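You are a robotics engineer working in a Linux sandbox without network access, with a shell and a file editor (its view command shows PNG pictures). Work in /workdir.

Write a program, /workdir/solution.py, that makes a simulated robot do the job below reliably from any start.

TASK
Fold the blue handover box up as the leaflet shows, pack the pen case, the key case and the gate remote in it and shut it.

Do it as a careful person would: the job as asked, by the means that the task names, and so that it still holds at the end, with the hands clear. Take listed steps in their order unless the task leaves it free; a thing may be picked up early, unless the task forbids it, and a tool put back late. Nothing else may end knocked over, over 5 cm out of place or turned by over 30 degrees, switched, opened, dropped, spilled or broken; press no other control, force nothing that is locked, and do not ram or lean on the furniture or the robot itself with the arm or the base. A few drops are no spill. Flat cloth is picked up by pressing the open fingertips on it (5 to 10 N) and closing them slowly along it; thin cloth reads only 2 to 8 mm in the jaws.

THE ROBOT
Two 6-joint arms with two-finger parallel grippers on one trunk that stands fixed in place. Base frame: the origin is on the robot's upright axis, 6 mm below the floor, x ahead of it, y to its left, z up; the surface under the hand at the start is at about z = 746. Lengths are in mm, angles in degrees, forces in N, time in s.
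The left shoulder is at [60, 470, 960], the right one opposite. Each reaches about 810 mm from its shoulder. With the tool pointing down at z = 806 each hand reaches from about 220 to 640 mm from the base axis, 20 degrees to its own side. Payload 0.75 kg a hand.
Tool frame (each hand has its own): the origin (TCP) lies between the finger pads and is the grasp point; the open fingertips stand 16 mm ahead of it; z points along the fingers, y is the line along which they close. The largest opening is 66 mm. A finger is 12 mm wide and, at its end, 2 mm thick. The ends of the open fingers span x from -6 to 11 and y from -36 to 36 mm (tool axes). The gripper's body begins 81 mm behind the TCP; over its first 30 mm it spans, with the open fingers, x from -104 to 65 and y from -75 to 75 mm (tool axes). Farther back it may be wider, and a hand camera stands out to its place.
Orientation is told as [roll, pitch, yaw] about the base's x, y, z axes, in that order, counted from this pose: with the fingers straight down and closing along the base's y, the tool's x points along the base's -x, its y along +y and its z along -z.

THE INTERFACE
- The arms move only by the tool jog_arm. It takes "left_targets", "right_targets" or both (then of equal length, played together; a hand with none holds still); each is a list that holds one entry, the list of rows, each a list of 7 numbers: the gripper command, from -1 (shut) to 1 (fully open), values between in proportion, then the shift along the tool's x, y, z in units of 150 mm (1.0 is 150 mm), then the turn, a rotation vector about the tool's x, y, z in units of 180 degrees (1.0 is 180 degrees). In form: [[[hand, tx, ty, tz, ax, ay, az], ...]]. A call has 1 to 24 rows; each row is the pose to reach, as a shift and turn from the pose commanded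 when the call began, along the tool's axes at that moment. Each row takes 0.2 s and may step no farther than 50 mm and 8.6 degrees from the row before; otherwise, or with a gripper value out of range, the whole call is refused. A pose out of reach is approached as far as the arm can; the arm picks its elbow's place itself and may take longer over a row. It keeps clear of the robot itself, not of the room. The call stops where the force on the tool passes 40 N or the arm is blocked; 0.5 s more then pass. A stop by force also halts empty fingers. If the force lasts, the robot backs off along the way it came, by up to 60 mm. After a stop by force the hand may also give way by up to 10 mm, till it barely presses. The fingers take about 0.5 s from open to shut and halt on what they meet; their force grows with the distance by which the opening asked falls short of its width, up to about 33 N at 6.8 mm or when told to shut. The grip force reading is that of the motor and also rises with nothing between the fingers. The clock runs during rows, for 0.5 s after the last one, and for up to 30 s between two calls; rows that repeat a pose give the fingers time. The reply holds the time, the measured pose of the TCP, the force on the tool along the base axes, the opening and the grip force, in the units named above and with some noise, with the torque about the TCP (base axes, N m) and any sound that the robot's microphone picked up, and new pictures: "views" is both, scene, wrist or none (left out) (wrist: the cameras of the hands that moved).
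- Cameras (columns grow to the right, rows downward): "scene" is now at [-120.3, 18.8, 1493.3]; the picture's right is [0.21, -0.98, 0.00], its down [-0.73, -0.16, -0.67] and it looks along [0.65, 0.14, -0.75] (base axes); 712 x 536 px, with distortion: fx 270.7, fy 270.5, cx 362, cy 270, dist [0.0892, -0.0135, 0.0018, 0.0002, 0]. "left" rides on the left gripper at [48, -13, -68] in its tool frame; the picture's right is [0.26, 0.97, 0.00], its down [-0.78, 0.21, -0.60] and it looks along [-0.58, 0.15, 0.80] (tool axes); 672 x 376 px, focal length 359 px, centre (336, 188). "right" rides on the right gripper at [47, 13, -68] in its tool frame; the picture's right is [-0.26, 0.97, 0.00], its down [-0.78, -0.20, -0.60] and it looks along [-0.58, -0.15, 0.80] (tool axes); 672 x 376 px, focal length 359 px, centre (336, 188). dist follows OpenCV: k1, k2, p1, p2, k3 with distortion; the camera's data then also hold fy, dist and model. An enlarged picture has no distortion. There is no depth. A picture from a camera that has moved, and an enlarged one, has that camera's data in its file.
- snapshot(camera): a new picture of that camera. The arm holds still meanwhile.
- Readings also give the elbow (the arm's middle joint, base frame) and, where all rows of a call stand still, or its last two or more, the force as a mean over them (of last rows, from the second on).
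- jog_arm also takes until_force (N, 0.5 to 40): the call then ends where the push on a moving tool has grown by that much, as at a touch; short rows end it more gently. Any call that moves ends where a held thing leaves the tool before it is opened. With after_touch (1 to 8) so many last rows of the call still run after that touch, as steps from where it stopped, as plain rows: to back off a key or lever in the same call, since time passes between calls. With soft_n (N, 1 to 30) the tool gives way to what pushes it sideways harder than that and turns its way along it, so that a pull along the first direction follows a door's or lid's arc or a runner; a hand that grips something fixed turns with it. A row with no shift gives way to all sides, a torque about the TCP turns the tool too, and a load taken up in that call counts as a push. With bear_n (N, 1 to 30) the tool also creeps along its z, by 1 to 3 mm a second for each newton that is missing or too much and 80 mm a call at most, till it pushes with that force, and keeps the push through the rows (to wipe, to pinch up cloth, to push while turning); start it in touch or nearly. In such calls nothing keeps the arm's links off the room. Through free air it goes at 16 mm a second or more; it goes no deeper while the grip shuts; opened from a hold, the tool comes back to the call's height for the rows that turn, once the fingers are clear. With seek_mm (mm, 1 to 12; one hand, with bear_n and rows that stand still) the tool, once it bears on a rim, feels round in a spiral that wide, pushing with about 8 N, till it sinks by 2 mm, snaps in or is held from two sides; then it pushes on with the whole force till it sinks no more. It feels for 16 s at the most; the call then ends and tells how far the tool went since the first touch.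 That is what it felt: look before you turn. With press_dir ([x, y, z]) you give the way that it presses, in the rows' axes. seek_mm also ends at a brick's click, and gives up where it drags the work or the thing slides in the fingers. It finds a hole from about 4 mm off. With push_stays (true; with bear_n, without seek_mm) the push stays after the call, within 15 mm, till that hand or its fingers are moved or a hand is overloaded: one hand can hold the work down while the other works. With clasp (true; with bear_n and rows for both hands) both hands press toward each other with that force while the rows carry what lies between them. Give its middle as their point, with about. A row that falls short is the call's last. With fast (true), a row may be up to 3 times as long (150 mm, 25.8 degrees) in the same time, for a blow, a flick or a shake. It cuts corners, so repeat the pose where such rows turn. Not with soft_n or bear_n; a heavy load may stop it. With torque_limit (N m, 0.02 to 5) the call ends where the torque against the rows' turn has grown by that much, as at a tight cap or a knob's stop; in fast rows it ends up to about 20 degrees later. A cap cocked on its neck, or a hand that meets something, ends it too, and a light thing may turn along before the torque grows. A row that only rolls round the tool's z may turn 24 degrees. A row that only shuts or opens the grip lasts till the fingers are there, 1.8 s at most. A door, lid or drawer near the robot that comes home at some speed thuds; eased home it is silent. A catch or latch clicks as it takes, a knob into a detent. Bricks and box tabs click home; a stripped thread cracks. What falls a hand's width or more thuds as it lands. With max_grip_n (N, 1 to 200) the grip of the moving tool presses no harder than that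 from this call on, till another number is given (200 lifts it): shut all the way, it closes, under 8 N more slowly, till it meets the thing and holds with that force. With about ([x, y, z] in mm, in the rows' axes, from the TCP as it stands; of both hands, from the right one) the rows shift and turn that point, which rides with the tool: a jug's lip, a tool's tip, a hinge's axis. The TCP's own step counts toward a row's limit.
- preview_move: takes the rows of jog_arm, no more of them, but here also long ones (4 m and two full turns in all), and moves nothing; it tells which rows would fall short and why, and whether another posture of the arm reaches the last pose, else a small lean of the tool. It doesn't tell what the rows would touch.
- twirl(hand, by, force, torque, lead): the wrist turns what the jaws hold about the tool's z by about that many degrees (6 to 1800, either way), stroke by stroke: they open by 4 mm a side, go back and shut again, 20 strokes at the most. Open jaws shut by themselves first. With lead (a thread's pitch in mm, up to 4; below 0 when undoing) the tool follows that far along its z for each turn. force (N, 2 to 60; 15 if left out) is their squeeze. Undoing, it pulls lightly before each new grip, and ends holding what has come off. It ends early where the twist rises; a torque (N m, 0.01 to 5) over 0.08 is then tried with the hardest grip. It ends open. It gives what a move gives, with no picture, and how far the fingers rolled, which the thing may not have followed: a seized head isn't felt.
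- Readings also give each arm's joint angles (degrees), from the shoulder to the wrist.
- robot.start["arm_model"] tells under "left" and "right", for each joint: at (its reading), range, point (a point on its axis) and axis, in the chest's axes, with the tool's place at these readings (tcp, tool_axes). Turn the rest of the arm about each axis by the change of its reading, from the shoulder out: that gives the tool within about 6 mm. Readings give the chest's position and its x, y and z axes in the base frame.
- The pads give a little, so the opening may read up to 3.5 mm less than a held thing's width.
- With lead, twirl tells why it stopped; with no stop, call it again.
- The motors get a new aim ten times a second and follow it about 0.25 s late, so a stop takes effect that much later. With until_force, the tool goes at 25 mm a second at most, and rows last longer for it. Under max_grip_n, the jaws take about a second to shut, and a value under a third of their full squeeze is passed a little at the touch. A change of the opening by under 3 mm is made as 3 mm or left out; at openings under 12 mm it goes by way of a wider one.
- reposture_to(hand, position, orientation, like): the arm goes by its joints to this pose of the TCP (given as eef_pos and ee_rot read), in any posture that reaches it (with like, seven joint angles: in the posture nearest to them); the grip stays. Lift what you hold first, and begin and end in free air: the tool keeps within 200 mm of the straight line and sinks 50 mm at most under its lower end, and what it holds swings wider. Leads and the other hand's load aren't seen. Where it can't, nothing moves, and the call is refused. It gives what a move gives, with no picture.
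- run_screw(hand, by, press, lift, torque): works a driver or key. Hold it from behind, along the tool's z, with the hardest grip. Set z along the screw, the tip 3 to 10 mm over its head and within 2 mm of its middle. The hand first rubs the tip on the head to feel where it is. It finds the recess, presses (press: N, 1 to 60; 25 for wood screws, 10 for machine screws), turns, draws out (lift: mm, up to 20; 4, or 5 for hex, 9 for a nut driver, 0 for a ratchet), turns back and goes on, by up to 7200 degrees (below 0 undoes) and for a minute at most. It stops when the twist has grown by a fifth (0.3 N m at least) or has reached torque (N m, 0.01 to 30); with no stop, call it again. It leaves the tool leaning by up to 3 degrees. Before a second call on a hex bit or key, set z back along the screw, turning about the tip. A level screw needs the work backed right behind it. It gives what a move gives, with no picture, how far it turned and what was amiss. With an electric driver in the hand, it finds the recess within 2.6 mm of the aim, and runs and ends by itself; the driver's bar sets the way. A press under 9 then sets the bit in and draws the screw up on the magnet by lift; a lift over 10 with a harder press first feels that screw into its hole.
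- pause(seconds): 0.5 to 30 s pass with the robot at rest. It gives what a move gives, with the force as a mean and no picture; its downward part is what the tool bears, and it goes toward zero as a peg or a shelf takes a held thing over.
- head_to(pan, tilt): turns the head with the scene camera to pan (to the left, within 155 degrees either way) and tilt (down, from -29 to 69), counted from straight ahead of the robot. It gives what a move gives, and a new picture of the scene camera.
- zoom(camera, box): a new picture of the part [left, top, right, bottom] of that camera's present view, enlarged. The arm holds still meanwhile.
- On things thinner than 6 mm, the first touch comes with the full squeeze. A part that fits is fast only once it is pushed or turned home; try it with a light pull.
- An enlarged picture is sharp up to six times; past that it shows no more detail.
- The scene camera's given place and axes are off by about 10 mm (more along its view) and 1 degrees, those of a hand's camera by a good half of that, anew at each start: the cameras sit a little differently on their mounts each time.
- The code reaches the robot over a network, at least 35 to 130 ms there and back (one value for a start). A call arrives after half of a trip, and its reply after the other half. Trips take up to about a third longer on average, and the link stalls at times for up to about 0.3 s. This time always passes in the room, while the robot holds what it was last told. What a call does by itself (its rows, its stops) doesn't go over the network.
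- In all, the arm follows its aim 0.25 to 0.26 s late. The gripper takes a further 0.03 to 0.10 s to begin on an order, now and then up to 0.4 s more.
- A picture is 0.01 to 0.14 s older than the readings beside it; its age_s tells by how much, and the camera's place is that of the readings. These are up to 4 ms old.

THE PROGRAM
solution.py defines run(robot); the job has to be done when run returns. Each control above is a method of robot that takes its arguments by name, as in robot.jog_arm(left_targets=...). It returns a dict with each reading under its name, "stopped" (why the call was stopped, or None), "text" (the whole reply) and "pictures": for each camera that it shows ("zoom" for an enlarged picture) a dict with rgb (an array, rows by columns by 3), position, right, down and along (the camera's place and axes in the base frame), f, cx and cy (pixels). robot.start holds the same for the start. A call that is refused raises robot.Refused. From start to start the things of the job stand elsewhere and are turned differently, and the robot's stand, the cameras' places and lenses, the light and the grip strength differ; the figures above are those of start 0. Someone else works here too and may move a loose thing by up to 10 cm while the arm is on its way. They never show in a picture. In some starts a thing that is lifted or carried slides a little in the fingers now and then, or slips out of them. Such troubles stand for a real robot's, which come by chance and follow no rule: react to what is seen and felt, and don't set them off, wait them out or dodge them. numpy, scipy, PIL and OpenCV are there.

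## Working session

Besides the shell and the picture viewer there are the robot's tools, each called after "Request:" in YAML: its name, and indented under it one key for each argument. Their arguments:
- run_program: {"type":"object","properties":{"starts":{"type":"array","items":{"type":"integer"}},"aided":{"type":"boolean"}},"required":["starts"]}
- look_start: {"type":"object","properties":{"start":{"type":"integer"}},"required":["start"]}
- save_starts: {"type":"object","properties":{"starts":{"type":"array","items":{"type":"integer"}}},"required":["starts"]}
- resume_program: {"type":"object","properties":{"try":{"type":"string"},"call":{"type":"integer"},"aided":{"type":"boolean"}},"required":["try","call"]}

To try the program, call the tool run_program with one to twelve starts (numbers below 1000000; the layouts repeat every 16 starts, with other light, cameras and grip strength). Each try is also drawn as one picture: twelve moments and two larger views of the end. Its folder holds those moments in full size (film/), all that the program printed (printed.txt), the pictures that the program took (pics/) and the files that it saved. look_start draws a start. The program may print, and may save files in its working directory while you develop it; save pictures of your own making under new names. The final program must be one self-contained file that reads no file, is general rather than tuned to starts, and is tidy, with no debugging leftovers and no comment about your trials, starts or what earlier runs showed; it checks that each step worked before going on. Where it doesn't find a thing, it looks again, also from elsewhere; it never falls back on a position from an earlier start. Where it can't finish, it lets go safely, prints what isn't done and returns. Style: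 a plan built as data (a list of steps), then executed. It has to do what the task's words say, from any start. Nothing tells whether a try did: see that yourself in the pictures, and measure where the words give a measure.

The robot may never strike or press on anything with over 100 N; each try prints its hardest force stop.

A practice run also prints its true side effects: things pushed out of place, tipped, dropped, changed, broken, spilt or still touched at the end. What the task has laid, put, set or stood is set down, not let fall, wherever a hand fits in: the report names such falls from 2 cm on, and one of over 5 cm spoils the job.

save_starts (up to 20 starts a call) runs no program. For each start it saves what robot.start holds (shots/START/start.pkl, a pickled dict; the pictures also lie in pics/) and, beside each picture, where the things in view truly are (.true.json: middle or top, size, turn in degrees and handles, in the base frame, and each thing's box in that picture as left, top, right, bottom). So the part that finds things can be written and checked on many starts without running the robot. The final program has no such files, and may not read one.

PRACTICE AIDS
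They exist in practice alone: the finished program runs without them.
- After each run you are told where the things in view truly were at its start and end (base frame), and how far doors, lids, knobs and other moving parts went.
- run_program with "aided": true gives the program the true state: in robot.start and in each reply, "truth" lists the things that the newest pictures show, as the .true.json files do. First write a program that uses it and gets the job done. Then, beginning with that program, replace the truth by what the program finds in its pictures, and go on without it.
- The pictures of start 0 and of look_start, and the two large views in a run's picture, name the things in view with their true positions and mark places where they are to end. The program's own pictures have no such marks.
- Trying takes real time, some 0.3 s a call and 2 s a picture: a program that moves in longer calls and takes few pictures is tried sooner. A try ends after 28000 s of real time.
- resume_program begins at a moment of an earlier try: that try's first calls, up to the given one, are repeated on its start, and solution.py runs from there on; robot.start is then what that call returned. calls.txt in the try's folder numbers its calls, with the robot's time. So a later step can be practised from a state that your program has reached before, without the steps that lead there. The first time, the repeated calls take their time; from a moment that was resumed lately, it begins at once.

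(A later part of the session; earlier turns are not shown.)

```bash
cd /workdir && cat src/c_box.py src/d_vision.py
```

```text
# ---------------------------------------------------------------- the box
# Box frame: origin in the middle of the floor panel, y toward the lid, z up.

CARD = 3.0
SIDE_X, WALL_Y, EAR_Y, WING_X = 94.0, 79.0, 75.5, 89.7
SIDE_H, WALL_H, TOP_W, INNER_H, LID_L, WING_H, FLAP_H = 50.8, 51.5, 6.7, 48.6, 147.9, 42.8, 42.8


def mirrored(half):
    return half + [(-x, y) for x, y in reversed(half)]


def blank_panels():
    """name: (parent, a point on the crease, the crease's axis, outline), all on the flat blank."""
    panels = {
        "floor": (None, None, None, mirrored([(94, -79), (94, 79)])),
        "front": ("floor", (0, -79), -X, mirrored([(95.7, -130.5), (95.7, -79)])),
        "top": ("front", (0, -130.5), -X, mirrored([(90.8, -137.2), (91, -130.5)])),
        "inner": ("top", (0, -137.2), -X, mirrored([(33.8, -185.8), (36.2, -188.8), (67.3, -188.8),
                                                    (69.4, -185.8), (88.2, -185.8), (90.8, -137.2)])),
        "back": ("floor", (0, 79), X, mirrored([(94.3, 79), (94.3, 130.5)])),
        "lid": ("back", (0, 130.5), X, mirrored([(90, 130.5), (90, 278.4)])),
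        "flap": ("lid", (0, 278.4), X, mirrored([(84.9, 278.4), (73.2, 321.2)])),
    }
    for s in (-1, 1):
        def outline(*points):
            return [(s * x, y) for x, y in points][::s]

        panels["side", s] = ("floor", (s * SIDE_X, 0), -s * Y, outline((94, -75.7), (144.8, -75.7), (144.8, 75.7), (94, 75.7)))
        panels["front ear", s] = (("side", s), (0, -EAR_Y), -X,
                                  outline((97, -75.5), (97, -135.5), (133, -135.5), (142.9, -115.3), (142.9, -75.5)))
        panels["back ear", s] = (("side", s), (0, EAR_Y), X,
                                 outline((142.9, 75.5), (142.9, 114.2), (133, 134), (97, 134), (97, 75.5)))
        panels["wing", s] = ("lid", (s * WING_X, 0), -s * Y,
                             outline((90, 136.6), (98, 138.4), (106.2, 143.8), (114.5, 152.6), (122.9, 165.1),
                                     (132.5, 183.3), (132.5, 254.9), (90, 271.6)))
    return panels


PANELS = blank_panels()
NAMES = list(PANELS)
OUTLINES = [np.array(p[3], np.float32) for p in PANELS.values()]
SLOTS = [np.array([(s * 33.5, -74.9), (s * 33.5, -70.3), (s * 70, -70.3), (s * 70, -74.9)][::s], np.float32) for s in (-1, 1)]


def panel_map():
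    """Which panel lies at each half millimetre of the flat blank (-1 for none)."""
    chart = np.full((1200, 800), -1, np.int32)
    for index, outline in list(enumerate(OUTLINES)) + [(-1, slot) for slot in SLOTS]:
        cv2.fillPoly(chart, [np.round((outline + 200) * 2).astype(np.int32)], index)
    return chart


PANEL_MAP = panel_map()


def panel_at(points):
    cells = np.clip(np.round((points[..., :2] + 200) * 2), 0, (799, 1199)).astype(int)
    return PANEL_MAP[cells[..., 1], cells[..., 0]]


def edge_samples():
    """Samples along the outlines: panel, whether the card is cut there, place, and outward direction."""
    samples = []
    for index, outline in list(enumerate(OUTLINES)) + [(0, slot) for slot in SLOTS]:
        for a, b in zip(outline, np.roll(outline, -1, axis=0)):
            count = int(norm(b - a) / 3)
            out = unit(vec(b[1] - a[1], a[0] - b[0]))
            for share in (np.arange(count) + 0.5) / max(count, 1):
                point = a + (b - a) * share
                samples.append((index, panel_at(point + out) < 0, *point, 0, *out, 0))
    samples = np.array(samples)
    return samples[:, 0].astype(int), samples[:, 1] > 0, samples[:, 2:5], samples[:, 5:]


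EDGE_PANEL, EDGE_CUT, EDGE_POINT, EDGE_OUT = edge_samples()


def face_points(outline):
    """Points all over a panel, its rim included."""
    rim = [np.linspace(a, b, 2 + int(norm(b - a) / 3)) for a, b in zip(outline, np.roll(outline, -1, axis=0))]
    grid = np.mgrid[-150:150:4, -190:324:4].reshape(2, -1).T.astype(float)
    inside = grid[[cv2.pointPolygonTest(outline, tuple(point), False) > 0 for point in grid]]
    return np.pad(np.vstack(rim + [inside]), ((0, 0), (0, 1)))


FACE_POINTS = [face_points(outline) for outline in OUTLINES]


def carried_by(name):
    """Indices of the panels that move with this panel's crease."""
    return [NAMES.index(name)] + [i for child in NAMES if PANELS[child][0] == name for i in carried_by(child)]


class Box:
    """Pose of the box and the angles of its creases."""

    def __init__(self, T, folds=None):
        self.T = T
        self.folds = dict(folds or dict.fromkeys(NAMES[1:], 0.0))

    def folded(self, changes):
        return Box(self.T, {**self.folds, **changes})

    def at(self, x, y, z):
        return apply(self.T, (x, y, z))

    def frames(self):
        """For each panel, the pose that takes flat blank coordinates to the room."""
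        frames = {"floor": self.T}
        for name in NAMES[1:]:
            parent, point, axis, _ = PANELS[name]
            frames[name] = frames[parent] @ about(vec(*point, 0), axis, self.folds[name])
        return frames

    def crease(self, name, along=0.0):
        """Frame at a crease, in the box's frame: on the parent panel's inner face, x toward that panel, y along the crease."""
        parent, point, axis, _ = PANELS[name]
        flat = pose(np.stack([np.cross(axis, Z), axis, Z], axis=1), vec(*point, CARD / 2) + np.abs(axis) * along)
        return inverse(self.T) @ self.frames()[parent] @ flat

    def solids(self):
        """Corners of each panel in the box's frame."""
        frames = Box(np.eye(4), self.folds).frames().values()
        return [apply(T, np.pad(outline, ((0, 0), (0, 1)))) for T, outline in zip(frames, OUTLINES)]

    def rim(self):
        """Points along the cut edges, in the box's frame."""
        frames = np.array(list(Box(np.eye(4), self.folds).frames().values()))[EDGE_PANEL]
        return apply(frames, EDGE_POINT[:, None])[EDGE_CUT, 0]

    def points(self, without=()):
        """Points all over the card, but for the panels with these indices."""
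        return np.vstack([apply(T, FACE_POINTS[index]) for index, T in enumerate(self.frames().values()) if index not in without])

    def raised_points(self, without=()):
        """Points all over the card that stands up from the table."""
        points = self.points(without)
        return points[points[:, 2] > self.T[2, 3] + 2.5]

    def cast(self, eye, rays):
        """First panel that each ray from eye meets (-1 for none), and how many ray lengths away."""
        panel, depth = np.full(len(rays), -1), np.full(len(rays), np.inf)
        for index, T in enumerate(self.frames().values()):
            origin, way = apply(inverse(T), eye), rays @ T[:3, :3]
            along = (np.sign(origin[2]) * CARD / 2 - origin[2]) / (way[:, 2] + 1e-9)
            hit = (along > 0) & (along < depth) & (panel_at(origin + way * along[:, None]) == index)
            panel[hit], depth[hit] = index, along[hit]
        return panel, depth


# ---------------------------------------------------------------- seeing

def camera_pose(picture):
    return pose(squared(np.stack([picture["right"], picture["down"], picture["along"]], axis=1)), picture["position"])


class View:
    """A picture with the pose of its camera."""

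    def __init__(self, picture, T):
        self.picture, self.T = picture, T
        self.rgb = picture["rgb"].astype(np.float32)
        self.light = self.rgb.max(axis=2)
        tint = self.rgb[..., 2] - self.rgb[..., 0]
        card = tint > np.maximum(18, 0.3 * self.light)
        self.blue = np.clip(tint / np.median(np.append(tint[card], 60)), -1, 1.2).astype(np.float32)
        hue = tint / (self.rgb[..., 2] + self.rgb[..., 0] + 20)
        self.card = (hue / np.median(np.append(hue[card], 0.38))).astype(np.float32)
        self.hidden = np.zeros(hue.shape, np.float32)

    def hide(self, solids):
        """Leave out what these convex solids cover."""
        for corners in solids:
            hull = cv2.convexHull(np.clip(self.project(corners), -9999, 9999).astype(np.int32))
            cv2.fillConvexPoly(self.hidden, hull, 1)
        self.hidden = cv2.dilate(self.hidden, np.ones((int(self.picture["f"] / 70),) * 2))

    def project(self, points):
        p = self.picture
        local = apply(inverse(self.T), points)
        xy = local[..., :2] / np.maximum(local[..., 2:], 1.0)
        if "dist" in p:
            r2 = np.minimum((xy ** 2).sum(-1, keepdims=True), 3)
            xy = xy * (1 + p["dist"][0] * r2 + p["dist"][1] * r2 ** 2)
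        return xy * (p["f"], p.get("fy", p["f"])) + (p["cx"] - 0.5, p["cy"] - 0.5)

    def sample(self, image, pixels, outside=np.nan):
        pixels = np.clip(pixels, -99, 9999).astype(np.float32)
        return cv2.remap(image, pixels[..., 0], pixels[..., 1], cv2.INTER_LINEAR, borderValue=outside)

    def from_above(self, image, corner, shape, cell):
        """The image laid on the level plane through corner; rows run along y, columns along x."""
        rows, columns = np.indices(shape)
        return self.sample(image, self.project(corner + cell * (columns[..., None] * X + rows[..., None] * Y)), 0)

    def slopes(self, points, normals):
        """Pixels along the image normals for each millimetre that the points move."""
        here = self.project(points)
        return np.stack([((self.project(points + 0.1 * axis) - here) * normals).sum(1) * 10 for axis in (X, Y, Z)], axis=1)

    def colours(self, white):
        """Hue (degrees from red), saturation and brightness, with the light's colour taken out."""
        hue, saturation, brightness = cv2.split(cv2.cvtColor(cv2.GaussianBlur(self.rgb, (0, 0), 0.8) / white, cv2.COLOR_RGB2HSV))
        return wrap(hue), saturation, brightness


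def twist_columns(slopes, points, frame):
    """Change of each edge's place for a shift (mm) and turn (degrees) of the points in this frame."""
    turning = np.radians(np.cross(points - frame[:3, 3], slopes))
    return np.hstack([slopes @ frame[:3, :3], turning @ frame[:3, :3]])


def robust_step(J, misses, scale, drift, doubt):
    """Gauss-Newton step that discounts outliers and pulls back toward the first guess."""
    step, prior = np.zeros(J.shape[1]), 1 / np.square(doubt)
    for spread in (3, 2, 1.4, 1, 1):
        weights = 1 / (1 + ((misses - J @ step) / (scale * spread)) ** 2) ** 2 / (2 * scale) ** 2
        H = J.T @ (J * weights[:, None])
        step = np.linalg.solve(H + np.diag(prior), J.T @ (weights * misses) - prior * drift)
    return step, H


def finger_edges(view, reach):
    """Outline points of the open fingers, their image normals, and how far off the picture shows them."""
    points, normals = [], []
    for finger in (1, -1):
        corners = (FINGER[:8] + Y * OPEN / 2) * (1, finger, 1)
        pixels = view.project(corners)
        hull = cv2.convexHull(pixels.astype(np.float32), returnPoints=False)[:, 0]
        for a, b in zip(hull, np.roll(hull, -1)):
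            if min(a, b) < 4:
                run = pixels[b] - pixels[a]
                count = 1 + int(norm(run) / 4)
                points += [corners[a] + (corners[b] - corners[a]) * (k + 0.5) / count for k in range(count)]
                normals += [unit(vec(run[1], -run[0]))] * count
    points, normals = np.array(points), np.array(normals)
    offsets = np.arange(-reach - 3, reach + 3.1, 0.5)
    light = view.sample(view.light, view.project(points)[:, None] + normals[:, None] * offsets[:, None], 0)
    root = np.sqrt(np.minimum(light, 100))
    rise = np.where(root[:, :-10] < 7.5, root[:, 10:] - root[:, :-10], 0)
    window = rise.argmax(1)[:, None] + np.arange(10)
    weights = np.maximum(np.take_along_axis(np.diff(light), window, axis=1), 1e-3) ** 2
    misses = (weights * (offsets[window] + 0.25)).sum(1) / weights.sum(1)
    found = rise.max(1) > 2.5
    return points[found], normals[found], misses[found]


def fit_mount(views, mount):
    """True pose of a hand camera in the tool frame, from how the open fingers look."""
    drift = np.zeros(6)
    for reach in (70, 50, 30, 15, 8, 4, 3):
        rows, misses = [], []
        for view in views:
            view.T = inverse(small_pose(drift)) @ mount
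            points, normals, miss = finger_edges(view, reach)
            rows.append(twist_columns(view.slopes(points, normals), points, np.eye(4)))
            misses.append(miss)
        drift += robust_step(np.vstack(rows), np.concatenate(misses), reach / 4, drift, vec(6, 6, 6, 0.15, 0.15, 0.15))[0]
    return inverse(small_pose(drift)) @ mount


def outline_fit(view, votes, solids, centre, span, cell, yaws, ring, share=1.0):
    """Slide and turn the outline of convex solids over a picture's votes, laid on the level plane through centre.

    Returns how well the votes inside it and in a ring round it agree, from -1 to 1, and the pose.
    For a full score, this share of both has to be in view."""
    def shadow(corners, yaw):
        rays = corners @ spin(Z * yaw).T - eye
        return (eye - rays * eye[2] / rays[:, 2:])[:, :2] / cell

    eye, count = view.T[:3, 3] - centre, int(span / cell)
    half = 2 + int(max(np.abs(shadow(np.vstack(solids), yaw)).max() for yaw in yaws) + ring / cell)
    corner, size = centre - cell * (half + count) * (X + Y), (2 * (half + count) + 1,) * 2
    chart, seen = [view.from_above(np.float32(weight * (1 - view.hidden)), corner, size, cell) for weight in (votes, 1)]
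    chart, fits = cv2.GaussianBlur(chart, (0, 0), 0.7), []
    for yaw in yaws:
        shape = np.zeros((2 * half + 1,) * 2, np.float32)
        for solid in solids:
            cv2.fillConvexPoly(shape, cv2.convexHull(np.round((shadow(solid, yaw) + half) * 8).astype(np.int32)), 1, shift=3)
        pattern = 2 * shape - cv2.dilate(shape, cv2.getStructuringElement(cv2.MORPH_ELLIPSE, (1 + 2 * round(ring / cell),) * 2))
        area = share * np.abs(pattern).sum()
        if share < 1:
            area = np.maximum(area, cv2.matchTemplate(seen, np.abs(pattern), cv2.TM_CCORR))
        _, score, _, place = cv2.minMaxLoc(cv2.matchTemplate(chart, pattern, cv2.TM_CCORR) / area)
        fits.append((score, pose(spin(Z * yaw), centre + cell * vec(place[0] - count, place[1] - count, 0))))
    return max(fits, key=lambda fit: fit[0])


def find_box(view, box, span):
    """Rough pose of a box folded like this one, within span of where this one is, or None."""
    votes = np.where(view.card > 0.5, 1.0, -1.0 * (view.light > 75))
    score, T = outline_fit(view, votes, box.solids(), box.T[:3, 3], span, 5.0, range(0, 360, 3), 15)
    return T if score > 0.5 else None


def rim_edges(view, reach):
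    """Rim points of the flat blank, their image normals, and how far off the picture shows them."""
    points = EDGE_POINT[EDGE_CUT] + Z * CARD / 2
    pixels = view.project(points)
    run = unit(view.project(points + np.cross(Z, EDGE_OUT[EDGE_CUT])) - pixels)
    normals = np.stack([-run[:, 1], run[:, 0]], axis=1)
    offsets = np.arange(-reach - 6, reach + 6.1, 0.5)
    probes = pixels[:, None] + normals[:, None] * offsets[:, None]
    blue, light = view.sample(view.blue, probes), view.sample(view.light, probes)
    before, after = blue[:, 12:-13] - 0.3, blue[:, 13:-12] - 0.3
    edge = ((before >= 0) & (after < 0) & (blue[:, 6:-19] > 0.55) & (np.minimum(blue[:, 19:-6], blue[:, 25:]) < 0)
            & (np.maximum(light[:, 19:-6], light[:, 25:]) > 70))
    places = np.where(edge, offsets[12:-13] + 0.5 * before / (before - after + 1e-9), np.inf)
    misses = places[np.arange(len(points)), np.abs(places).argmin(1)]
    found = np.isfinite(misses)
    return points[found], normals[found], misses[found]


def fit_camera(view):
    """Refine view.T, a camera's pose in the flat blank's frame. Returns the fit's weight matrix, or None."""
    for reach in (60, 50, 40, 30, 20, 12, 8, 5, 3, 3):
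        points, normals, misses = rim_edges(view, reach)
        J = -twist_columns(view.slopes(points, normals), points, view.T)
        step, H = robust_step(J, misses, reach / 5, np.zeros(6), vec(12, 12, 12, 4, 4, 4))
        view.T = view.T @ small_pose(step)
    if (np.abs(misses) < 0.7).sum() < max(90, 0.75 * len(misses)):
        return None
    return np.linalg.cholesky(np.linalg.inv(np.linalg.inv(H) + np.diag([0.1] * 3 + [0.004] * 3))).T


class Edges:
    """The edges of the box at which a picture should turn from blue to something else."""

    def __init__(self, view, box, panels=range(len(NAMES))):
        chosen = np.flatnonzero(np.isin(EDGE_PANEL, list(panels)))
        panel, eye = EDGE_PANEL[chosen], view.T[:3, 3]
        frames = np.array(list(box.frames().values()))[panel]
        middle = np.einsum("nij,nj->ni", frames[:, :3, :3], EDGE_POINT[chosen]) + frames[:, :3, 3]
        out, face = np.einsum("nij,nj->ni", frames[:, :3, :3], EDGE_OUT[chosen]), frames[:, :3, 2]
        face = face * np.sign(((eye - middle) * face).sum(1, keepdims=True))
        along = np.cross(face, out)
        across = np.cross(along, unit(eye - middle))
        length, across = np.linalg.norm(across, axis=1), unit(across)
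        near, far = middle + face * CARD / 2, middle - face * CARD / 2
        hits, depths = box.cast(eye, np.vstack([near - 5 * across, near + 2 * across, far + 2.5 * across]) - eye)
        (inside, beside, beyond), behind = hits.reshape(3, -1), depths.reshape(3, -1) > 1
        striped = EDGE_CUT[chosen] & ((face * across).sum(1) < -0.5) & behind[1]
        backed = (inside == panel) | (striped & (inside >= 0) & behind[0])
        points, along = np.vstack([near, far]), np.vstack([along, -along])
        pixels = view.project(points)
        keep = np.append(backed & ((beside < 0) | striped), striped & (beyond >= 0) & behind[2])
        keep &= view.sample(view.hidden, pixels[None], 1)[0] < 0.1
        self.view, self.points, self.pixels = view, points[keep], pixels[keep]
        self.panel, self.length = np.tile(panel, 2)[keep], np.tile(length, 2)[keep]
        run = (view.project(points + along) - pixels)[keep]
        self.normals = unit(np.stack([-run[:, 1], run[:, 0]], axis=1))

    def crossings(self, reach):
        """For each pixel step along the normals, the offset at which the blue ends there, or infinity."""
        offsets = np.arange(-reach - 2, reach + 1.1)
        if not len(self.points):
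            return np.zeros((0, 2 * reach + 1))
        card = self.view.sample(self.view.card, self.pixels[:, None] + self.normals[:, None] * offsets[:, None]) - 0.4
        before, after = card[:, 2:-1], card[:, 3:]
        return np.where((before >= 0) & (after < 0) & (card[:, :-3] > 0.1), offsets[2:-1] + before / (before - after + 1e-9), np.inf)

    def misses(self, reach):
        places = self.crossings(reach)
        return places[np.arange(len(places)), np.abs(places).argmin(1)]

    def score(self, slack):
        """Length of edge that is where it should be, less a part of the length that is not."""
        return float(self.length @ (np.exp(-(self.misses(int(2 * slack)) / slack) ** 2) - 0.3))

    def agree(self, least, share=0.5):
        """Whether this share of the edges, and this many samples of them, are where they should be."""
        return (np.abs(self.misses(3)) < 1.8).sum() >= max(least, share * len(self.points))


def slid(view, box, panels):
    """The box shifted and turned on the table to where these panels fit best."""
    edges, reach = Edges(view, box, panels), 70
    near = cv2.distanceTransform(np.isinf(edges.crossings(reach)).astype(np.uint8).reshape(1, -1), cv2.DIST_L1, 3)
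    if near is None:
        return box
    votes = np.pad(np.exp(-(near.reshape(len(edges.points), -1) / 3) ** 2), ((0, 0), (1, 1)))
    J = twist_columns(view.slopes(edges.points, edges.normals), edges.points, box.T)[:, [0, 1, 5]]
    moves = np.mgrid[-27:28:3, -27:28:3, -10:11].reshape(3, -1).T
    places = np.clip(np.round(J @ moves.T) + reach + 1, 0, 2 * reach + 2).astype(int)
    x, y, yaw = moves[(edges.length @ np.take_along_axis(votes, places, axis=1)).argmax()]
    return Box(box.T @ pose(spin(Z * yaw), (x, y, 0)), box.folds)


def refined(view, box, panels, doubts, reaches):
    """Fit the box's place and its creases to the edges of these panels; doubts tell how far each crease may give."""
    drift = np.zeros(2 + len(NAMES))
    for reach in reaches:
        edges, frames = Edges(view, box, panels), box.frames()
        misses, slopes = edges.misses(reach), view.slopes(edges.points, edges.normals)
        columns = list(twist_columns(slopes, edges.points, box.T)[:, [0, 1, 5]].T)
        for name in NAMES[1:]:
            turning = twist_columns(slopes, edges.points, frames[name] @ shift(vec(*PANELS[name][1], 0)))[:, 3:]
            columns.append(turning @ PANELS[name][2] * np.isin(edges.panel, carried_by(name)))
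        found = np.isfinite(misses)
        step = robust_step(np.transpose(columns)[found], misses[found], max(0.7, reach / 5), drift, np.append((10, 10, 4), doubts))[0]
        drift += step
        box = Box(box.T @ pose(spin(Z * step[2]), (*step[:2], 0)), {name: box.folds[name] + turn for name, turn in zip(NAMES[1:], step[3:])})
    return box


def track(view, box, loose):
    """The box as the picture shows it.

    loose gives a range of angles for each crease that was worked on; untouched and locked creases stay as they are."""
    def settled(open_names):
        return set(range(len(NAMES))).difference(*map(carried_by, open_names))

    waiting = [name for name in NAMES if name in loose]
    firm = {name: angle for name, angle in box.folds.items() if angle in (0, 90) and name not in loose}
    doubts = [1e-9 if name in firm else 6.0 if name in loose else 1.5 for name in NAMES[1:]]
    box = refined(view, slid(view, box, settled(waiting)), settled(waiting), doubts, (8, 5, 3))
    while waiting:
        name = waiting.pop(0)
        panels = settled(waiting).intersection(carried_by(name))
        choices = [box.folded({name: angle}) for angle in np.arange(loose[name][0], loose[name][1] + 1, 3.0)]
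        box = max(choices, key=lambda choice: Edges(view, choice, panels).score(4))
        box = refined(view, box, settled(waiting), doubts, (8, 4))
    return refined(view, box, settled(()), doubts, (4, 3)).folded(firm)
```

```bash
cd /workdir && cat src/e_cell.py src/i_run.py
```

```text
# ---------------------------------------------------------------- the work place

TABLE_GUESS = 742.0
MAT = block((-210, 210), (-210, 210), (0,))
TABLE_ROUND_MAT = block((-232, 400), (-480, 480), (-50, 50))
TRAY_FLOOR = 5.0
TRAY_RIM = [block(xs, ys, (TRAY_FLOOR, 10)) for s in (-1, 1) for xs, ys in (((84 * s, 90 * s), (-105, 105)), ((-90, 90), (99 * s, 105 * s)))]
# What the hands and the box keep clear of. The robot's own plate is given from between its shoulders.
LOADED_TRAY = sections((-50, (-90, 90), (-105, 105)), (10, (-90, 90), (-105, 105)), (25, (-80, 80), (-80, 80)))
LEAFLET_STAND = sections((-50, (-25, 300), (-320, 320)), (275, (95, 300), (-320, 320)))
ROBOT_PLATE = block((-80, 122), (-600, 600), (-185, -110))
SHOULDER = block((-75, 75), (-75, 75), (-110, 60))


class Cell:
    """The robot, and what it knows of the things on the table."""

    def __init__(self, robot):
        self.robot = robot
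        self.arms = self.left, self.right = Arm(robot, "left"), Arm(robot, "right")
        self.left.partner, self.right.partner = self.right, self.left
        self.head = robot.start["pictures"]["scene"]
        self.head_pose = camera_pose(self.head)
        self.table = TABLE_GUESS
        self.box = Box(shift((425, 100, TABLE_GUESS)))
        self.table_top = self.tray = self.hold = None
        self.obstacles, self.white = {}, {}

    def plate(self):
        return ROBOT_PLATE + np.mean([arm.shoulder + arm.base for arm in self.arms], axis=0)

    def head_view(self, picture):
        view = View(picture, self.head_pose)
        view.hide(self.left.solids() + self.right.solids() + [self.plate()])
        return view

    def overview(self):
        return self.head_view(self.robot.snapshot(camera="scene")["pictures"]["scene"])

    def close_up(self, points):
        """Enlarged picture from the head that holds all these points."""
        pixels = View(self.head, self.head_pose).project(points)
        size = self.head["rgb"].shape[1::-1]
        corners = np.clip([pixels.min(0) - 7, pixels.max(0) + 8], 0, size)
        return self.head_view(self.robot.zoom(camera="scene", box=[int(v) for v in corners.ravel()])["pictures"]["zoom"])

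    def hand_view(self, arm):
        return View(self.robot.snapshot(camera=arm.side)["pictures"][arm.side], arm.tool @ arm.mount)

    def table_colour(self, views):
        """Colour of the bare table in these pictures of one camera."""
        around = np.vstack([view.from_above(view.rgb, self.box.T[:3, 3] - (150, 500, 0), (200, 70), 5) for view in views]).reshape(-1, 3)
        return np.median(around[(np.ptp(around, axis=1) < 0.33 * around.max(1)) & (around.max(1) > 80)], axis=0)

    def free_arms(self):
        return [arm for arm in self.arms if not self.hold or arm is not self.hold.arm]

    def room(self, points):
        """How far these points, or each set in a stack of them, stay from the things round the box."""
        return np.min([np.full(points.shape[:-2], 99.0)] + [outside(planes, points).min(-1) for planes in self.obstacles.values()], axis=0)

    def go(self, arm, goal, opening, least=30):
        """Swing an arm to goal, as low as the box and the things round it allow, but this far above the table."""
        card = self.box.raised_points()[::3]

        def gap(height):
            return min(min(arm.clearance(card, T, OPEN) - 12, self.room(np.vstack(arm.hand_parts(T, OPEN))))
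                       for T in arm.route(goal, height, 16))

        arm.swing(goal, opening, max(self.table + np.arange(least, 300, 25), key=lambda height: min(8, gap(height)) - height / 50))

    def park(self, *arms):
        """Take arms up and to their own sides, out of the head's view."""
        for arm in arms:
            rest = pose(TOOL_DOWN, arm.shoulder + vec(250, np.sign(arm.shoulder[1]) * 60, 110))
            if norm((rest - arm.target)[:3, 3]) > 60:
                self.go(arm, rest, OPEN, 70)

    def sight_blank(self):
        """Pose of the flat blank as the head sees it."""
        T = find_box(self.overview(), self.box, 600)
        if T is None:
            raise Trouble("the flat blank is not in view")
        view = self.close_up(apply(T, EDGE_POINT))
        view.T = inverse(T) @ self.head_pose
        if fit_camera(view) is None:
            raise Trouble("the blank's outline does not fit")
        return self.head_pose @ inverse(view.T)

    def box_view(self, loose):
        spread = self.box.folded({name: angles[0] for name, angles in loose.items()})
        return self.close_up(apply(self.box.T, np.vstack(self.box.solids() + spread.solids())))

    def glance(self, loose, least=0):
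        """Fit the model of the box to a new picture. Returns whether that worked, with so much seen of each loose panel."""
        view = self.box_view(loose)
        box = track(view, self.box, loose)
        seen = Edges(view, box).agree(110) and all(Edges(view, box, carried_by(name)).agree(least, 0.3) for name in loose)
        looked(self, view, box, loose, seen)  #DEV
        if seen:
            self.box = box
        return seen

    def look(self, loose=None):
        """Bring the model of the box up to date: as things are, then with the hands away, then searching all round."""
        loose = loose or {}
        if self.glance(loose, 12):
            return
        self.park(*self.free_arms())
        if self.glance(loose):
            return
        found = find_box(self.overview(), self.box, 300)
        if found is not None:
            self.box.T = found
        if not self.glance(loose):
            raise Trouble("the box does not look as it should")

    def angle(self, name, low, high):
        """Look, and tell the angle of a crease that may be anywhere in this range."""
        self.look({name: (low, high)})
        return self.box.folds[name]

    def check_box(self):
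        """Make sure that the box still lies where it did."""
        view = self.box_view({})
        box = track(view, self.box, {})
        edges, moved = Edges(view, box), norm(pose_vector(inverse(self.box.T) @ box.T))
        looked(self, view, box, None, edges.agree(0) and moved < 3)  #DEV
        if len(edges.points) > 110 and (moved > 3 or not edges.agree(0)):
            raise Trouble("the box was moved")


def find_the_blank(cell):
    """Find the flat blank, and take the table's height and the head's tilt from it."""
    cell.park(*cell.arms)
    for pan, tilt in ((8, 48), (30, 48), (-15, 48)):
        cell.head = cell.robot.head_to(pan=pan, tilt=tilt)["pictures"]["scene"]
        cell.head_pose = camera_pose(cell.head)
        try:
            T = cell.sight_blank()
        except Trouble:
            continue
        cell.box = Box(level(T))
        cell.head_pose = cell.box.T @ inverse(T) @ cell.head_pose
        cell.table = T[2, 3] - CARD / 2
        return
    raise Trouble("the flat blank was not found")


def map_the_table(cell):
    """Find the mat under the box, the foot of the leaflet's stand behind it, and the tray."""
    cell.park(*cell.free_arms())
    centre = cell.box.at(0, 0, -CARD / 2)
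    view = cell.close_up(block((210, 800), (-480, 620), (cell.table,)))
    cell.white["scene"] = cell.table_colour([view])
    hue, saturation, brightness = view.colours(cell.white["scene"])
    brown = (hue > 21) & (hue < 50) & (saturation > 0.25)
    pale = ~brown & (view.card < 0.3) & (brightness > 0.65)
    mat_score, mat = outline_fit(view, 1.0 * brown - pale, [MAT], centre, 220, 5.0, range(-50, 40, 2), 20)
    tray_score, tray = outline_fit(view, 2.0 * brown - 1, TRAY_RIM, mat[:3, 3], 560, 3.0, range(0, 180, 3), 6)
    print('map', round(mat_score, 2), mat[:2, 3], round(heading(mat[:, 0])), round(tray_score, 2), tray[:2, 3], round(heading(tray[:, 0])))  #DEV
    if mat_score < 0.1 or tray_score < 0.3:
        raise Trouble("the mat or the tray was not found")
    grid = np.insert(np.mgrid[60:232:4, -192:193:4].T, 2, 0, axis=2)
    covered = np.maximum(view.sample(pale.astype(np.float32), view.project(apply(mat, grid)), 0), grid[..., 0] > 210)
    beyond = grid[cv2.morphologyEx(covered, cv2.MORPH_OPEN, np.ones((3, 3))) > 0.5]
    foot, turn = max(((beyond @ spin(Z * turn)[:, 0]).min(), turn) for turn in range(-15, 16))
    print('stand', foot, turn)  #DEV
    cell.tray, cell.table_top = tray, planes_of(apply(mat, TABLE_ROUND_MAT))
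    cell.obstacles = {"tray": planes_of(apply(tray, LOADED_TRAY)), "plate": planes_of(cell.plate()),
                      "stand": planes_of(apply(mat @ pose(spin(Z * turn)) @ shift(X * foot), LEAFLET_STAND))}
    cell.obstacles.update({arm.side: planes_of(SHOULDER + arm.shoulder) for arm in cell.arms})


def survey_poses(cell, arm, centre):
    """Varied tool poses from which the hand camera looks at a point."""
    out = unit((centre - arm.shoulder) * (1, 1, 0))
    across = np.cross(Z, out)
    poses = []
    for lean, cant, yaw, distance in ((0, 0, 0, 380), (20, 20, 60, 330), (50, -15, 130, 340), (20, -20, 90, 300),
                                      (-10, 15, 10, 290), (15, -15, -60, 380), (35, 15, -110, 300)):
        for extra in range(0, 60, 5):
            R = spin(-across * (lean + extra * 0.4)) @ spin(out * cant) @ spin(Z * (heading(out) + yaw)) @ TOOL_DOWN
            sight = R @ unit(arm.mount[:3, 2] - 0.15 * arm.mount[:3, 1])
            T = pose(R, centre - out * extra * 2 - sight * (distance + 3 * extra) - R @ arm.mount[:3, 3])
            T[2, 3] = max(T[2, 3], cell.table + 130, 990 if T[0, 3] < 280 else 0)
            if arm.margin(T) > 8 and cell.room(np.vstack(arm.hand_parts(T, OPEN))) > 40:
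                poses.append(T)
                break
    return poses


def calibrate(cell, side):
    """Find the arm's joint offsets and camera mount from pictures of the flat blank."""
    arm = getattr(cell, side)
    shots = []
    cell.look()
    for T in survey_poses(cell, arm, cell.box.at(0, 40, 0)):
        cell.go(arm, T, OPEN, 90)
        shots.append((arm.joints(), cell.hand_view(arm)))
    cell.park(arm)
    cell.check_box()
    cell.white[side] = cell.table_colour([view for _, view in shots])
    arm.mount = mount = fit_mount([view for _, view in shots], arm.mount)
    for _ in range(2):
        fits = []
        for q, view in shots:
            view.T = inverse(cell.box.T) @ arm.true_pose(q) @ arm.mount
            weight = fit_camera(view)
            if weight is not None:
                fits.append((q, cell.box.T @ view.T, weight))

        def misfit(x):
            arm.offsets, arm.base, arm.mount = x[:6], x[6:9], about(TIP, x[9:], 1) @ mount
            return np.concatenate([x / np.repeat((2.5, 15, 0.2), (6, 3, 3))] + [
                weight @ pose_vector(inverse(T) @ arm.true_pose(q) @ arm.mount) for q, T, weight in fits])

        misses = misfit(least_squares(misfit, np.zeros(12), loss="soft_l1").x)[12:]
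    print('calib', side, len(shots), len(fits), arm.offsets, arm.base, np.abs(misses).reshape(-1, 6).max(1))  #DEV
    if len(fits) < 4 or np.median(np.abs(misses)) > 2:
        raise Trouble(f"the {side} hand's pictures of the blank do not agree")


# ---------------------------------------------------------------- the plan

PLAN = [
    ("find the flat blank", find_the_blank),
    ("find the tray and the leaflet's stand", map_the_table),
    ("calibrate the left hand", calibrate, "left"),
    ("calibrate the right hand", calibrate, "right"),
    ("raise the box's left side", raise_side, -1),
    ("crease the left side well", overbend_side, -1),
    ("raise the box's right side", raise_side, 1),
    ("crease the right side well", overbend_side, 1),
    ("turn in the left back ear", turn_ear_in, ("back ear", -1), 84, 152),
    ("turn in the left front ear", turn_ear_in, ("front ear", -1), 80, 146),
    ("turn in the right front ear", turn_ear_in, ("front ear", 1), 80, 146),
    ("turn in the right back ear", turn_ear_in, ("back ear", 1), 84, 152),
    ("set the right side upright again", straighten_side, 1),
    ("raise the front wall", raise_front),
    ("crease the front wall's top", bend_top),
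    ("roll the inner wall over into its slots", lock_front),
    ("square the left back ear", turn_ear_in, ("back ear", -1), 83, 146),
    ("square the right back ear", turn_ear_in, ("back ear", 1), 83, 146),
    ("raise the back wall", raise_back),
    ("fold in the lid's left wing", fold_wing, -1),
    ("fold in the lid's right wing", fold_wing, 1),
    ("fold in the lid's flap", fold_flap),
    ("pack the pen case", pack, PEN_CASE),
    ("pack the key case", pack, KEY_CASE),
    ("pack the gate remote", pack, REMOTE),
    ("see that all three lie in the box", pack, PEN_CASE, KEY_CASE, REMOTE),
    ("shut the lid", shut_lid),
]


def let_go(cell):
    """Free both hands from whatever they hold or touch, and take them away."""
    cell.hold = None
    for arm in sorted(cell.arms, key=lambda arm: -arm.tip()[2]):
        for _ in range(3):
            try:
                arm.recover()
                if arm.tip()[2] < cell.table + 220:
                    if arm.grip == 0 and arm.opening > 25:
                        arm.move(shift(Z * (cell.table + 12 - arm.tip()[2])) @ arm.target, pace=5)
                    arm.jaws(min(OPEN, arm.opening + 12), 3)
                    arm.withdraw(60)
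                cell.park(arm)
                break
            except (Trouble, cell.robot.Refused) as trouble:
                print(f"While letting go: {trouble}")


def carry_out(cell, what, step, *arguments):
    """Do one step of the plan, beginning it afresh after trouble. Returns whether it is done."""
    for _ in range(6):
        try:
            step(cell, *arguments)
            return True
        except (Trouble, cell.robot.Refused) as trouble:
            print(f"While trying to {what}: {trouble}")
            troubled(cell)  #DEV
            let_go(cell)
    return False


def run(robot):
    cell = Cell(robot)
    for number, entry in enumerate(PLAN):
        if not carry_out(cell, *entry):
            print("Not done:", "; ".join(what for what, *_ in PLAN[number:]))
            return
    print("The box is folded, packed and shut.")
```

```bash
cd /workdir && cat src/f_stroke.py
```

```text
# ---------------------------------------------------------------- strokes and holds

MOST_STRAIN = 20.0


class Stance:
    """A way to hold the hand in a frame: the jaws close along its x, and the hand leans along its y by pitch.

    A key is (x, z, roll, opening, press, push): where the inner fingertip is, how far the hand is rolled over
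    toward x, the jaws' opening, and the forces down and along x, which may be left out."""

    def __init__(self, frame, pitch=0.0, inner=1, twist=0.0):
        self.frame, self.pitch, self.inner, self.twist = frame, pitch, inner, twist

    def moved(self, T):
        return type(self)(T @ self.frame, self.pitch, self.inner, self.twist)

    def pose(self, x, z, roll, opening, *forces):
        R = spin(Y * roll) @ spin(X * self.pitch * (1 + self.twist * roll / 45)) @ tool_axes(-Z, X * self.inner)
        low_corner = 5 * R[:, 0] * np.sign(self.pitch) * self.inner
        return self.frame @ tool_at(vec(x, 0, z + 1.7 * max(0.0, sin(roll))) + low_corner, R, self.inner, opening)

    def path(self, *keys, spacing=3.01):
        """Goals from the first key through the others, close enough to follow in straight lines."""
        keys, goals = [np.pad(key, (0, 6 - len(key))) for key in keys], []
        for a, b in zip(keys, keys[1:]):
            for key in np.linspace(a, b, 2 + int(np.abs(b - a).max() / spacing))[1:]:
                goals.append(Goal(self.pose(*key), key[3], self.frame[:3, :3] @ vec(key[5], 0, -key[4]), self.inner))
        return goals

    def tip(self, arm):
        return apply(inverse(self.frame), arm.tip(self.inner))

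    def roll(self, arm):
        closing = self.frame[:3, :3].T @ arm.tool[:3, 1] * self.inner
        return heading(vec(closing[0], -closing[2]))


class Pivot(Stance):
    """A stance with the hand upright, in which a key's roll turns it about the inner fingertip instead."""

    def pose(self, x, z, roll, opening, *forces):
        return Stance(self.frame @ pose(spin(Z * roll)), inner=self.inner).pose(x, z, 4, opening)


def astride(angle, reach, opening):
    """Key with the jaws astride a panel that stands at this angle, and their tips this far from its crease."""
    return -reach * cos(angle) + opening / 2 * sin(angle), reach * sin(angle) + opening / 2 * cos(angle) - CARD / 2, angle - 90, opening


def shortfall(margin):
    return np.maximum(0, 10 - margin) ** 2 / 10


class Stroke:
    """A hand's motion through keys at the box, and the stances in which it may be made.

    The first frame, pitch and twist are preferred, and so is a distance from the shoulder within radii.
    The hand comes in along its fingers from back millimetres off."""

    def __init__(self, cell, arm, frames, keys, pitches=(0,), inners=(1, -1), twists=(0,), radii=(0, 999), back=0, kind=Stance):
        self.cell, self.arm, self.keys, self.radii, self.back = cell, arm, keys, radii, shift(-Z * back)
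        self.stances = [kind(*choice) for choice in itertools.product(frames, pitches, inners, twists)]
        self.poses = np.array([[way.pose(*keys[0]) @ self.back] + [way.pose(*key) for key in keys] for way in self.stances])
        outline = np.vstack([part[:8] for part in arm.hand_parts(np.eye(4), keys[0][3])])
        self.corners = apply(self.poses[:, [0, len(keys) // 2, -1]], outline).reshape(len(self.stances), -1, 3)
        self.bias = np.array([abs(way.pitch - pitches[0]) / 40 + abs(way.twist - twists[0]) + norm((way.frame - frames[0])[:3, 3]) / 25
                              for way in self.stances])
        # A stretched arm meters forces badly.
        self.elbow_share = 0.3 if max(norm(key[4:]) for key in keys) > 8 else 0.7

    def strains(self, places):
        """How awkward each stance is with the box at each of these places."""
        poses = places[:, None, None] @ self.poses
        q = self.arm.solve(poses)
        margin = np.minimum((q - JOINT_LOW) * (1, 1, 1, 1, 2, 1), JOINT_HIGH - q).min((2, 3))
        margin = np.minimum(margin, self.elbow_share * (q[..., 2].min(2) - JOINT_LOW[2]))
        radius = np.hypot(*(poses[:, :, 1, :2, 3] - self.arm.shoulder[:2]).T).T
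        strain = self.bias + shortfall(margin) + ((radius - np.clip(radius, *self.radii)) / 25) ** 2
        strain += 100 * (np.abs(np.diff(q, axis=2)) > 120).any((2, 3))
        place, way = np.nonzero(strain < MOST_STRAIN)
        strain[place, way] += shortfall(self.cell.room(apply(places[place], self.corners[way])) - 5)
        return strain

    def easiest(self):
        strains = self.strains(self.cell.box.T[None])[0]
        if strains.min() > MOST_STRAIN:
            raise Trouble(f"the {self.arm.side} hand cannot get at the box")
        return np.argmin(strains + 0.002 * np.abs(self.arm.solve(self.cell.box.T @ self.poses[:, 0]) - self.arm.aim).sum(1))

    def begin(self, way=None):
        """Bring the hand to the first key, and return its stance in the room."""
        way = self.easiest() if way is None else way
        stance = self.stances[way].moved(self.cell.box.T)
        print('  stroke', self.arm.side, stance.pitch, stance.inner, stance.twist, self.strains(self.cell.box.T[None])[0, way].round(1))  #DEV
        approach(self.cell, self.arm, stance.pose(*self.keys[0]), self.keys[0][3], self.back)
        return stance


def approach(cell, arm, T, opening, back=np.eye(4)):
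    """Bring a hand to a pose at the box; after a long way, see first that the box is still there."""
    if arm.astray or norm(pose_vector(inverse(T) @ arm.target)) > 25:
        cell.go(arm, arm.raised(T @ back, cell.table + 62), opening)
        if not cell.hold:
            cell.check_box()
    arm.move(T, opening)
    arm.settle()


class Hold:
    """A hand's hold on the box: a grip on a wall, or shut fingertips pressed on the floor."""

    def __init__(self, stroke, way=None):
        self.cell, self.arm, self.stroke, self.opening = stroke.cell, stroke.arm, stroke, stroke.keys[0][3]
        self.way = stroke.easiest() if way is None else way
        self.cell.park(self.arm.partner)
        self.arm.follow(stroke.begin(self.way).path(*stroke.keys))
        self.cell.hold = self
        if self.opening:
            self.arm.settle(2.5, 2)
            clamp(self.arm)
        self.down = shift(Z * (self.arm.tool - self.arm.target)[2, 3]) @ self.arm.target

    def carry(self, places):
        self.cell.park(self.arm.partner)
        grip = inverse(self.cell.box.T) @ self.down
        self.down = places[-1] @ grip
        if self.opening:
            goals = [Goal(shift(Z * 4) @ T @ grip, 0) for T in places] + [Goal(self.down, 0)]
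        else:
            goals = [Goal(T @ grip, 0, 2 * unit((T - last)[:3, 3]) - 10 * Z) for last, T in zip(places, places[1:])]
        self.arm.follow(goals)
        self.arm.settle(3)
        self.cell.box.T = places[-1]

    def lift(self, height, tilt):
        self.arm.move(shift(Z * height) @ about(self.arm.tip(), self.cell.box.T[:3, 0], tilt) @ self.down, pace=5, turn=1)

    def press(self, force):
        self.arm.follow([Goal(self.down, 0, force)] * 3, pace=4, turn=1)

    def release(self):
        self.cell.hold = None
        self.arm.unload()
        if self.opening:
            self.arm.jaws(self.opening, 3)
            self.arm.withdraw(60)
        else:
            self.arm.follow([Goal(shift(Z * height) @ self.arm.target, 0) for height in (2, 5, 10, 65)])


def clamp(arm, most=12):
    arm.jaws(0, 4, max_grip_n=200)
    note(CELL[0], 'clamp', arm)  #DEV
    if not 1 < arm.opening < most:
        raise Trouble(f"the {arm.side} hand missed the card")


def floor_press(cell, roll=0):
    keys = [(44, 8, roll, 0), (44, 2, roll, 0), (44, 0, roll, 0), (44, 0, roll, 0, 10)]
    return Stroke(cell, cell.left, [cell.box.crease("back", 5)], keys, (0, -15, 15))


def side_grip(cell, s=-1):
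    """A grip that also sets the side upright."""
    if cell.box.folds["side", s] < 60:
        return floor_press(cell)
    keys = [(15, 70, 0, 44), (16, 23, 0, 44), astride(94, 23, 44)]
    return Stroke(cell, cell.left, [cell.box.crease(("side", s), -10)], keys, s * vec(20, 8, 32, 42))


def front_grip(cell):
    return Stroke(cell, cell.right, [cell.box.crease("front", -10)], [(17.5, 62, 0, 28), (17.5, 14, 0, 28)], (-30, -20, -40, -48), (1,))


# Places of the box are searched on a grid of x, y and yaw; a step of it counts as much as this strain.
GRID_STEP = vec(15, 15, 10)
STEP_COST = 0.15 * np.linalg.norm(np.mgrid[-1:2, -1:2, -1:2], axis=0)


def places_around(T, turns):
    """Grid of poses with this one in its middle."""
    x, y, yaw = (np.mgrid[-13:14, -20:21, -turns:turns + 1].T * GRID_STEP).T
    places = np.zeros(x.shape + (4, 4)) + [T @ pose(spin(Z * turn)) for turn in yaw[0, 0]]
    places[..., :2, 3] += np.stack([x, y], axis=-1)
    return places


def travel_costs(passable):
    """Cost of the cheapest way from the middle of a grid to each of its cells."""
    costs = np.full(passable.shape, np.inf)
    costs.flat[costs.size // 2] = 0 if passable.flat[costs.size // 2] else np.inf
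    while True:
        spread = np.where(passable, grey_erosion(costs, structure=-STEP_COST, mode="nearest"), np.inf)
        if (spread == costs).all():
            return costs
        costs = spread


def cheapest_way(costs, end):
    """The cells from the middle of a grid to this one."""
    padded, cells = np.pad(costs, 1, constant_values=np.inf), [end]
    while costs[cells[0]] > 0:
        around = padded[tuple(slice(i, i + 3) for i in cells[0])] + 0.99 * STEP_COST
        cells.insert(0, tuple(np.add(cells[0], np.unravel_index(around.argmin(), around.shape)) - 1))
    return tuple(np.transpose(cells))


def plan_move(cell, grip, strokes, bound):
    """The grip's stance and the places along the way to where strain and travel add up to least, if that is under bound."""
    grid = places_around(cell.box.T, 20 if grip.keys[0][3] else 0)
    places, middle = grid.reshape(-1, 4, 4), grid[..., 0, 0].size // 2
    overhang = outside(cell.table_top, apply(places, cell.box.solids()[0])).max(1)
    chosen = np.flatnonzero(overhang <= max(0, overhang[middle]))
    room = np.full(len(places), -99.0)
    room[chosen] = cell.room(apply(places[chosen], cell.box.rim()[::9]))
    chosen = np.flatnonzero(room >= min(12, room[middle] - 1))
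    gripping = np.full((len(places), len(grip.stances)), np.inf)
    gripping[chosen] = grip.strains(places[chosen])
    ways = [cell.hold.way] if cell.hold else range(len(grip.stances))
    costs = [travel_costs(gripping[:, way].reshape(grid.shape[:3]) < max(8, min(MOST_STRAIN, gripping[middle, way] + 1))) for way in ways]
    totals = np.array([cost.ravel() + gripping[:, way] + gripping[middle, way] / 2 for way, cost in zip(ways, costs)]) + shortfall(room - 10)
    order, best = np.argsort(totals.min(0)), None
    for chosen in np.array_split(order, len(order) // 400):
        sums = totals[:, chosen].min(0)
        if sums[0] >= bound:
            break
        sums += sum(stroke.strains(places[chosen]).min(1) for stroke in strokes)
        if sums.min() < bound:
            bound, best = sums.min(), chosen[sums.argmin()]
    if best is None:
        return None, []
    index = totals[:, best].argmin()
    print('  plan', round(bound, 1), places[best][:2, 3].round(), round(heading(places[best][:, 0])), [round(float(s.strains(places[[best]]).min()), 1) for s in (grip, *strokes)])  #DEV
    return ways[index], grid[cheapest_way(costs[index], np.unravel_index(best, grid.shape[:3]))]


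def hold_for(cell, grip, *strokes):
    """Take hold of the box by this grip, and bring it to where these strokes come easily."""
    way, places = plan_move(cell, cell.hold.stroke if cell.hold else grip, strokes, 3 * MOST_STRAIN)
    hold = cell.hold or Hold(grip, way)
    if len(places) > 1:
        hold.carry(places)
    cell.look()
    return hold


def place_for(cell, grip, *strokes, bearable=1.0):
    """Leave the box lying free where these strokes come easily. Returns whether a hand had to be laid on it."""
    strain = sum(stroke.strains(cell.box.T[None]).min() for stroke in strokes)
    if strain > bearable:
        way, places = plan_move(cell, cell.hold.stroke if cell.hold else grip, strokes, strain - bearable * (not cell.hold))
        if len(places) > 1:
            (cell.hold or Hold(grip, way)).carry(places)
    if not cell.hold:
        return False
    cell.hold.release()
    cell.look()
    return True
```

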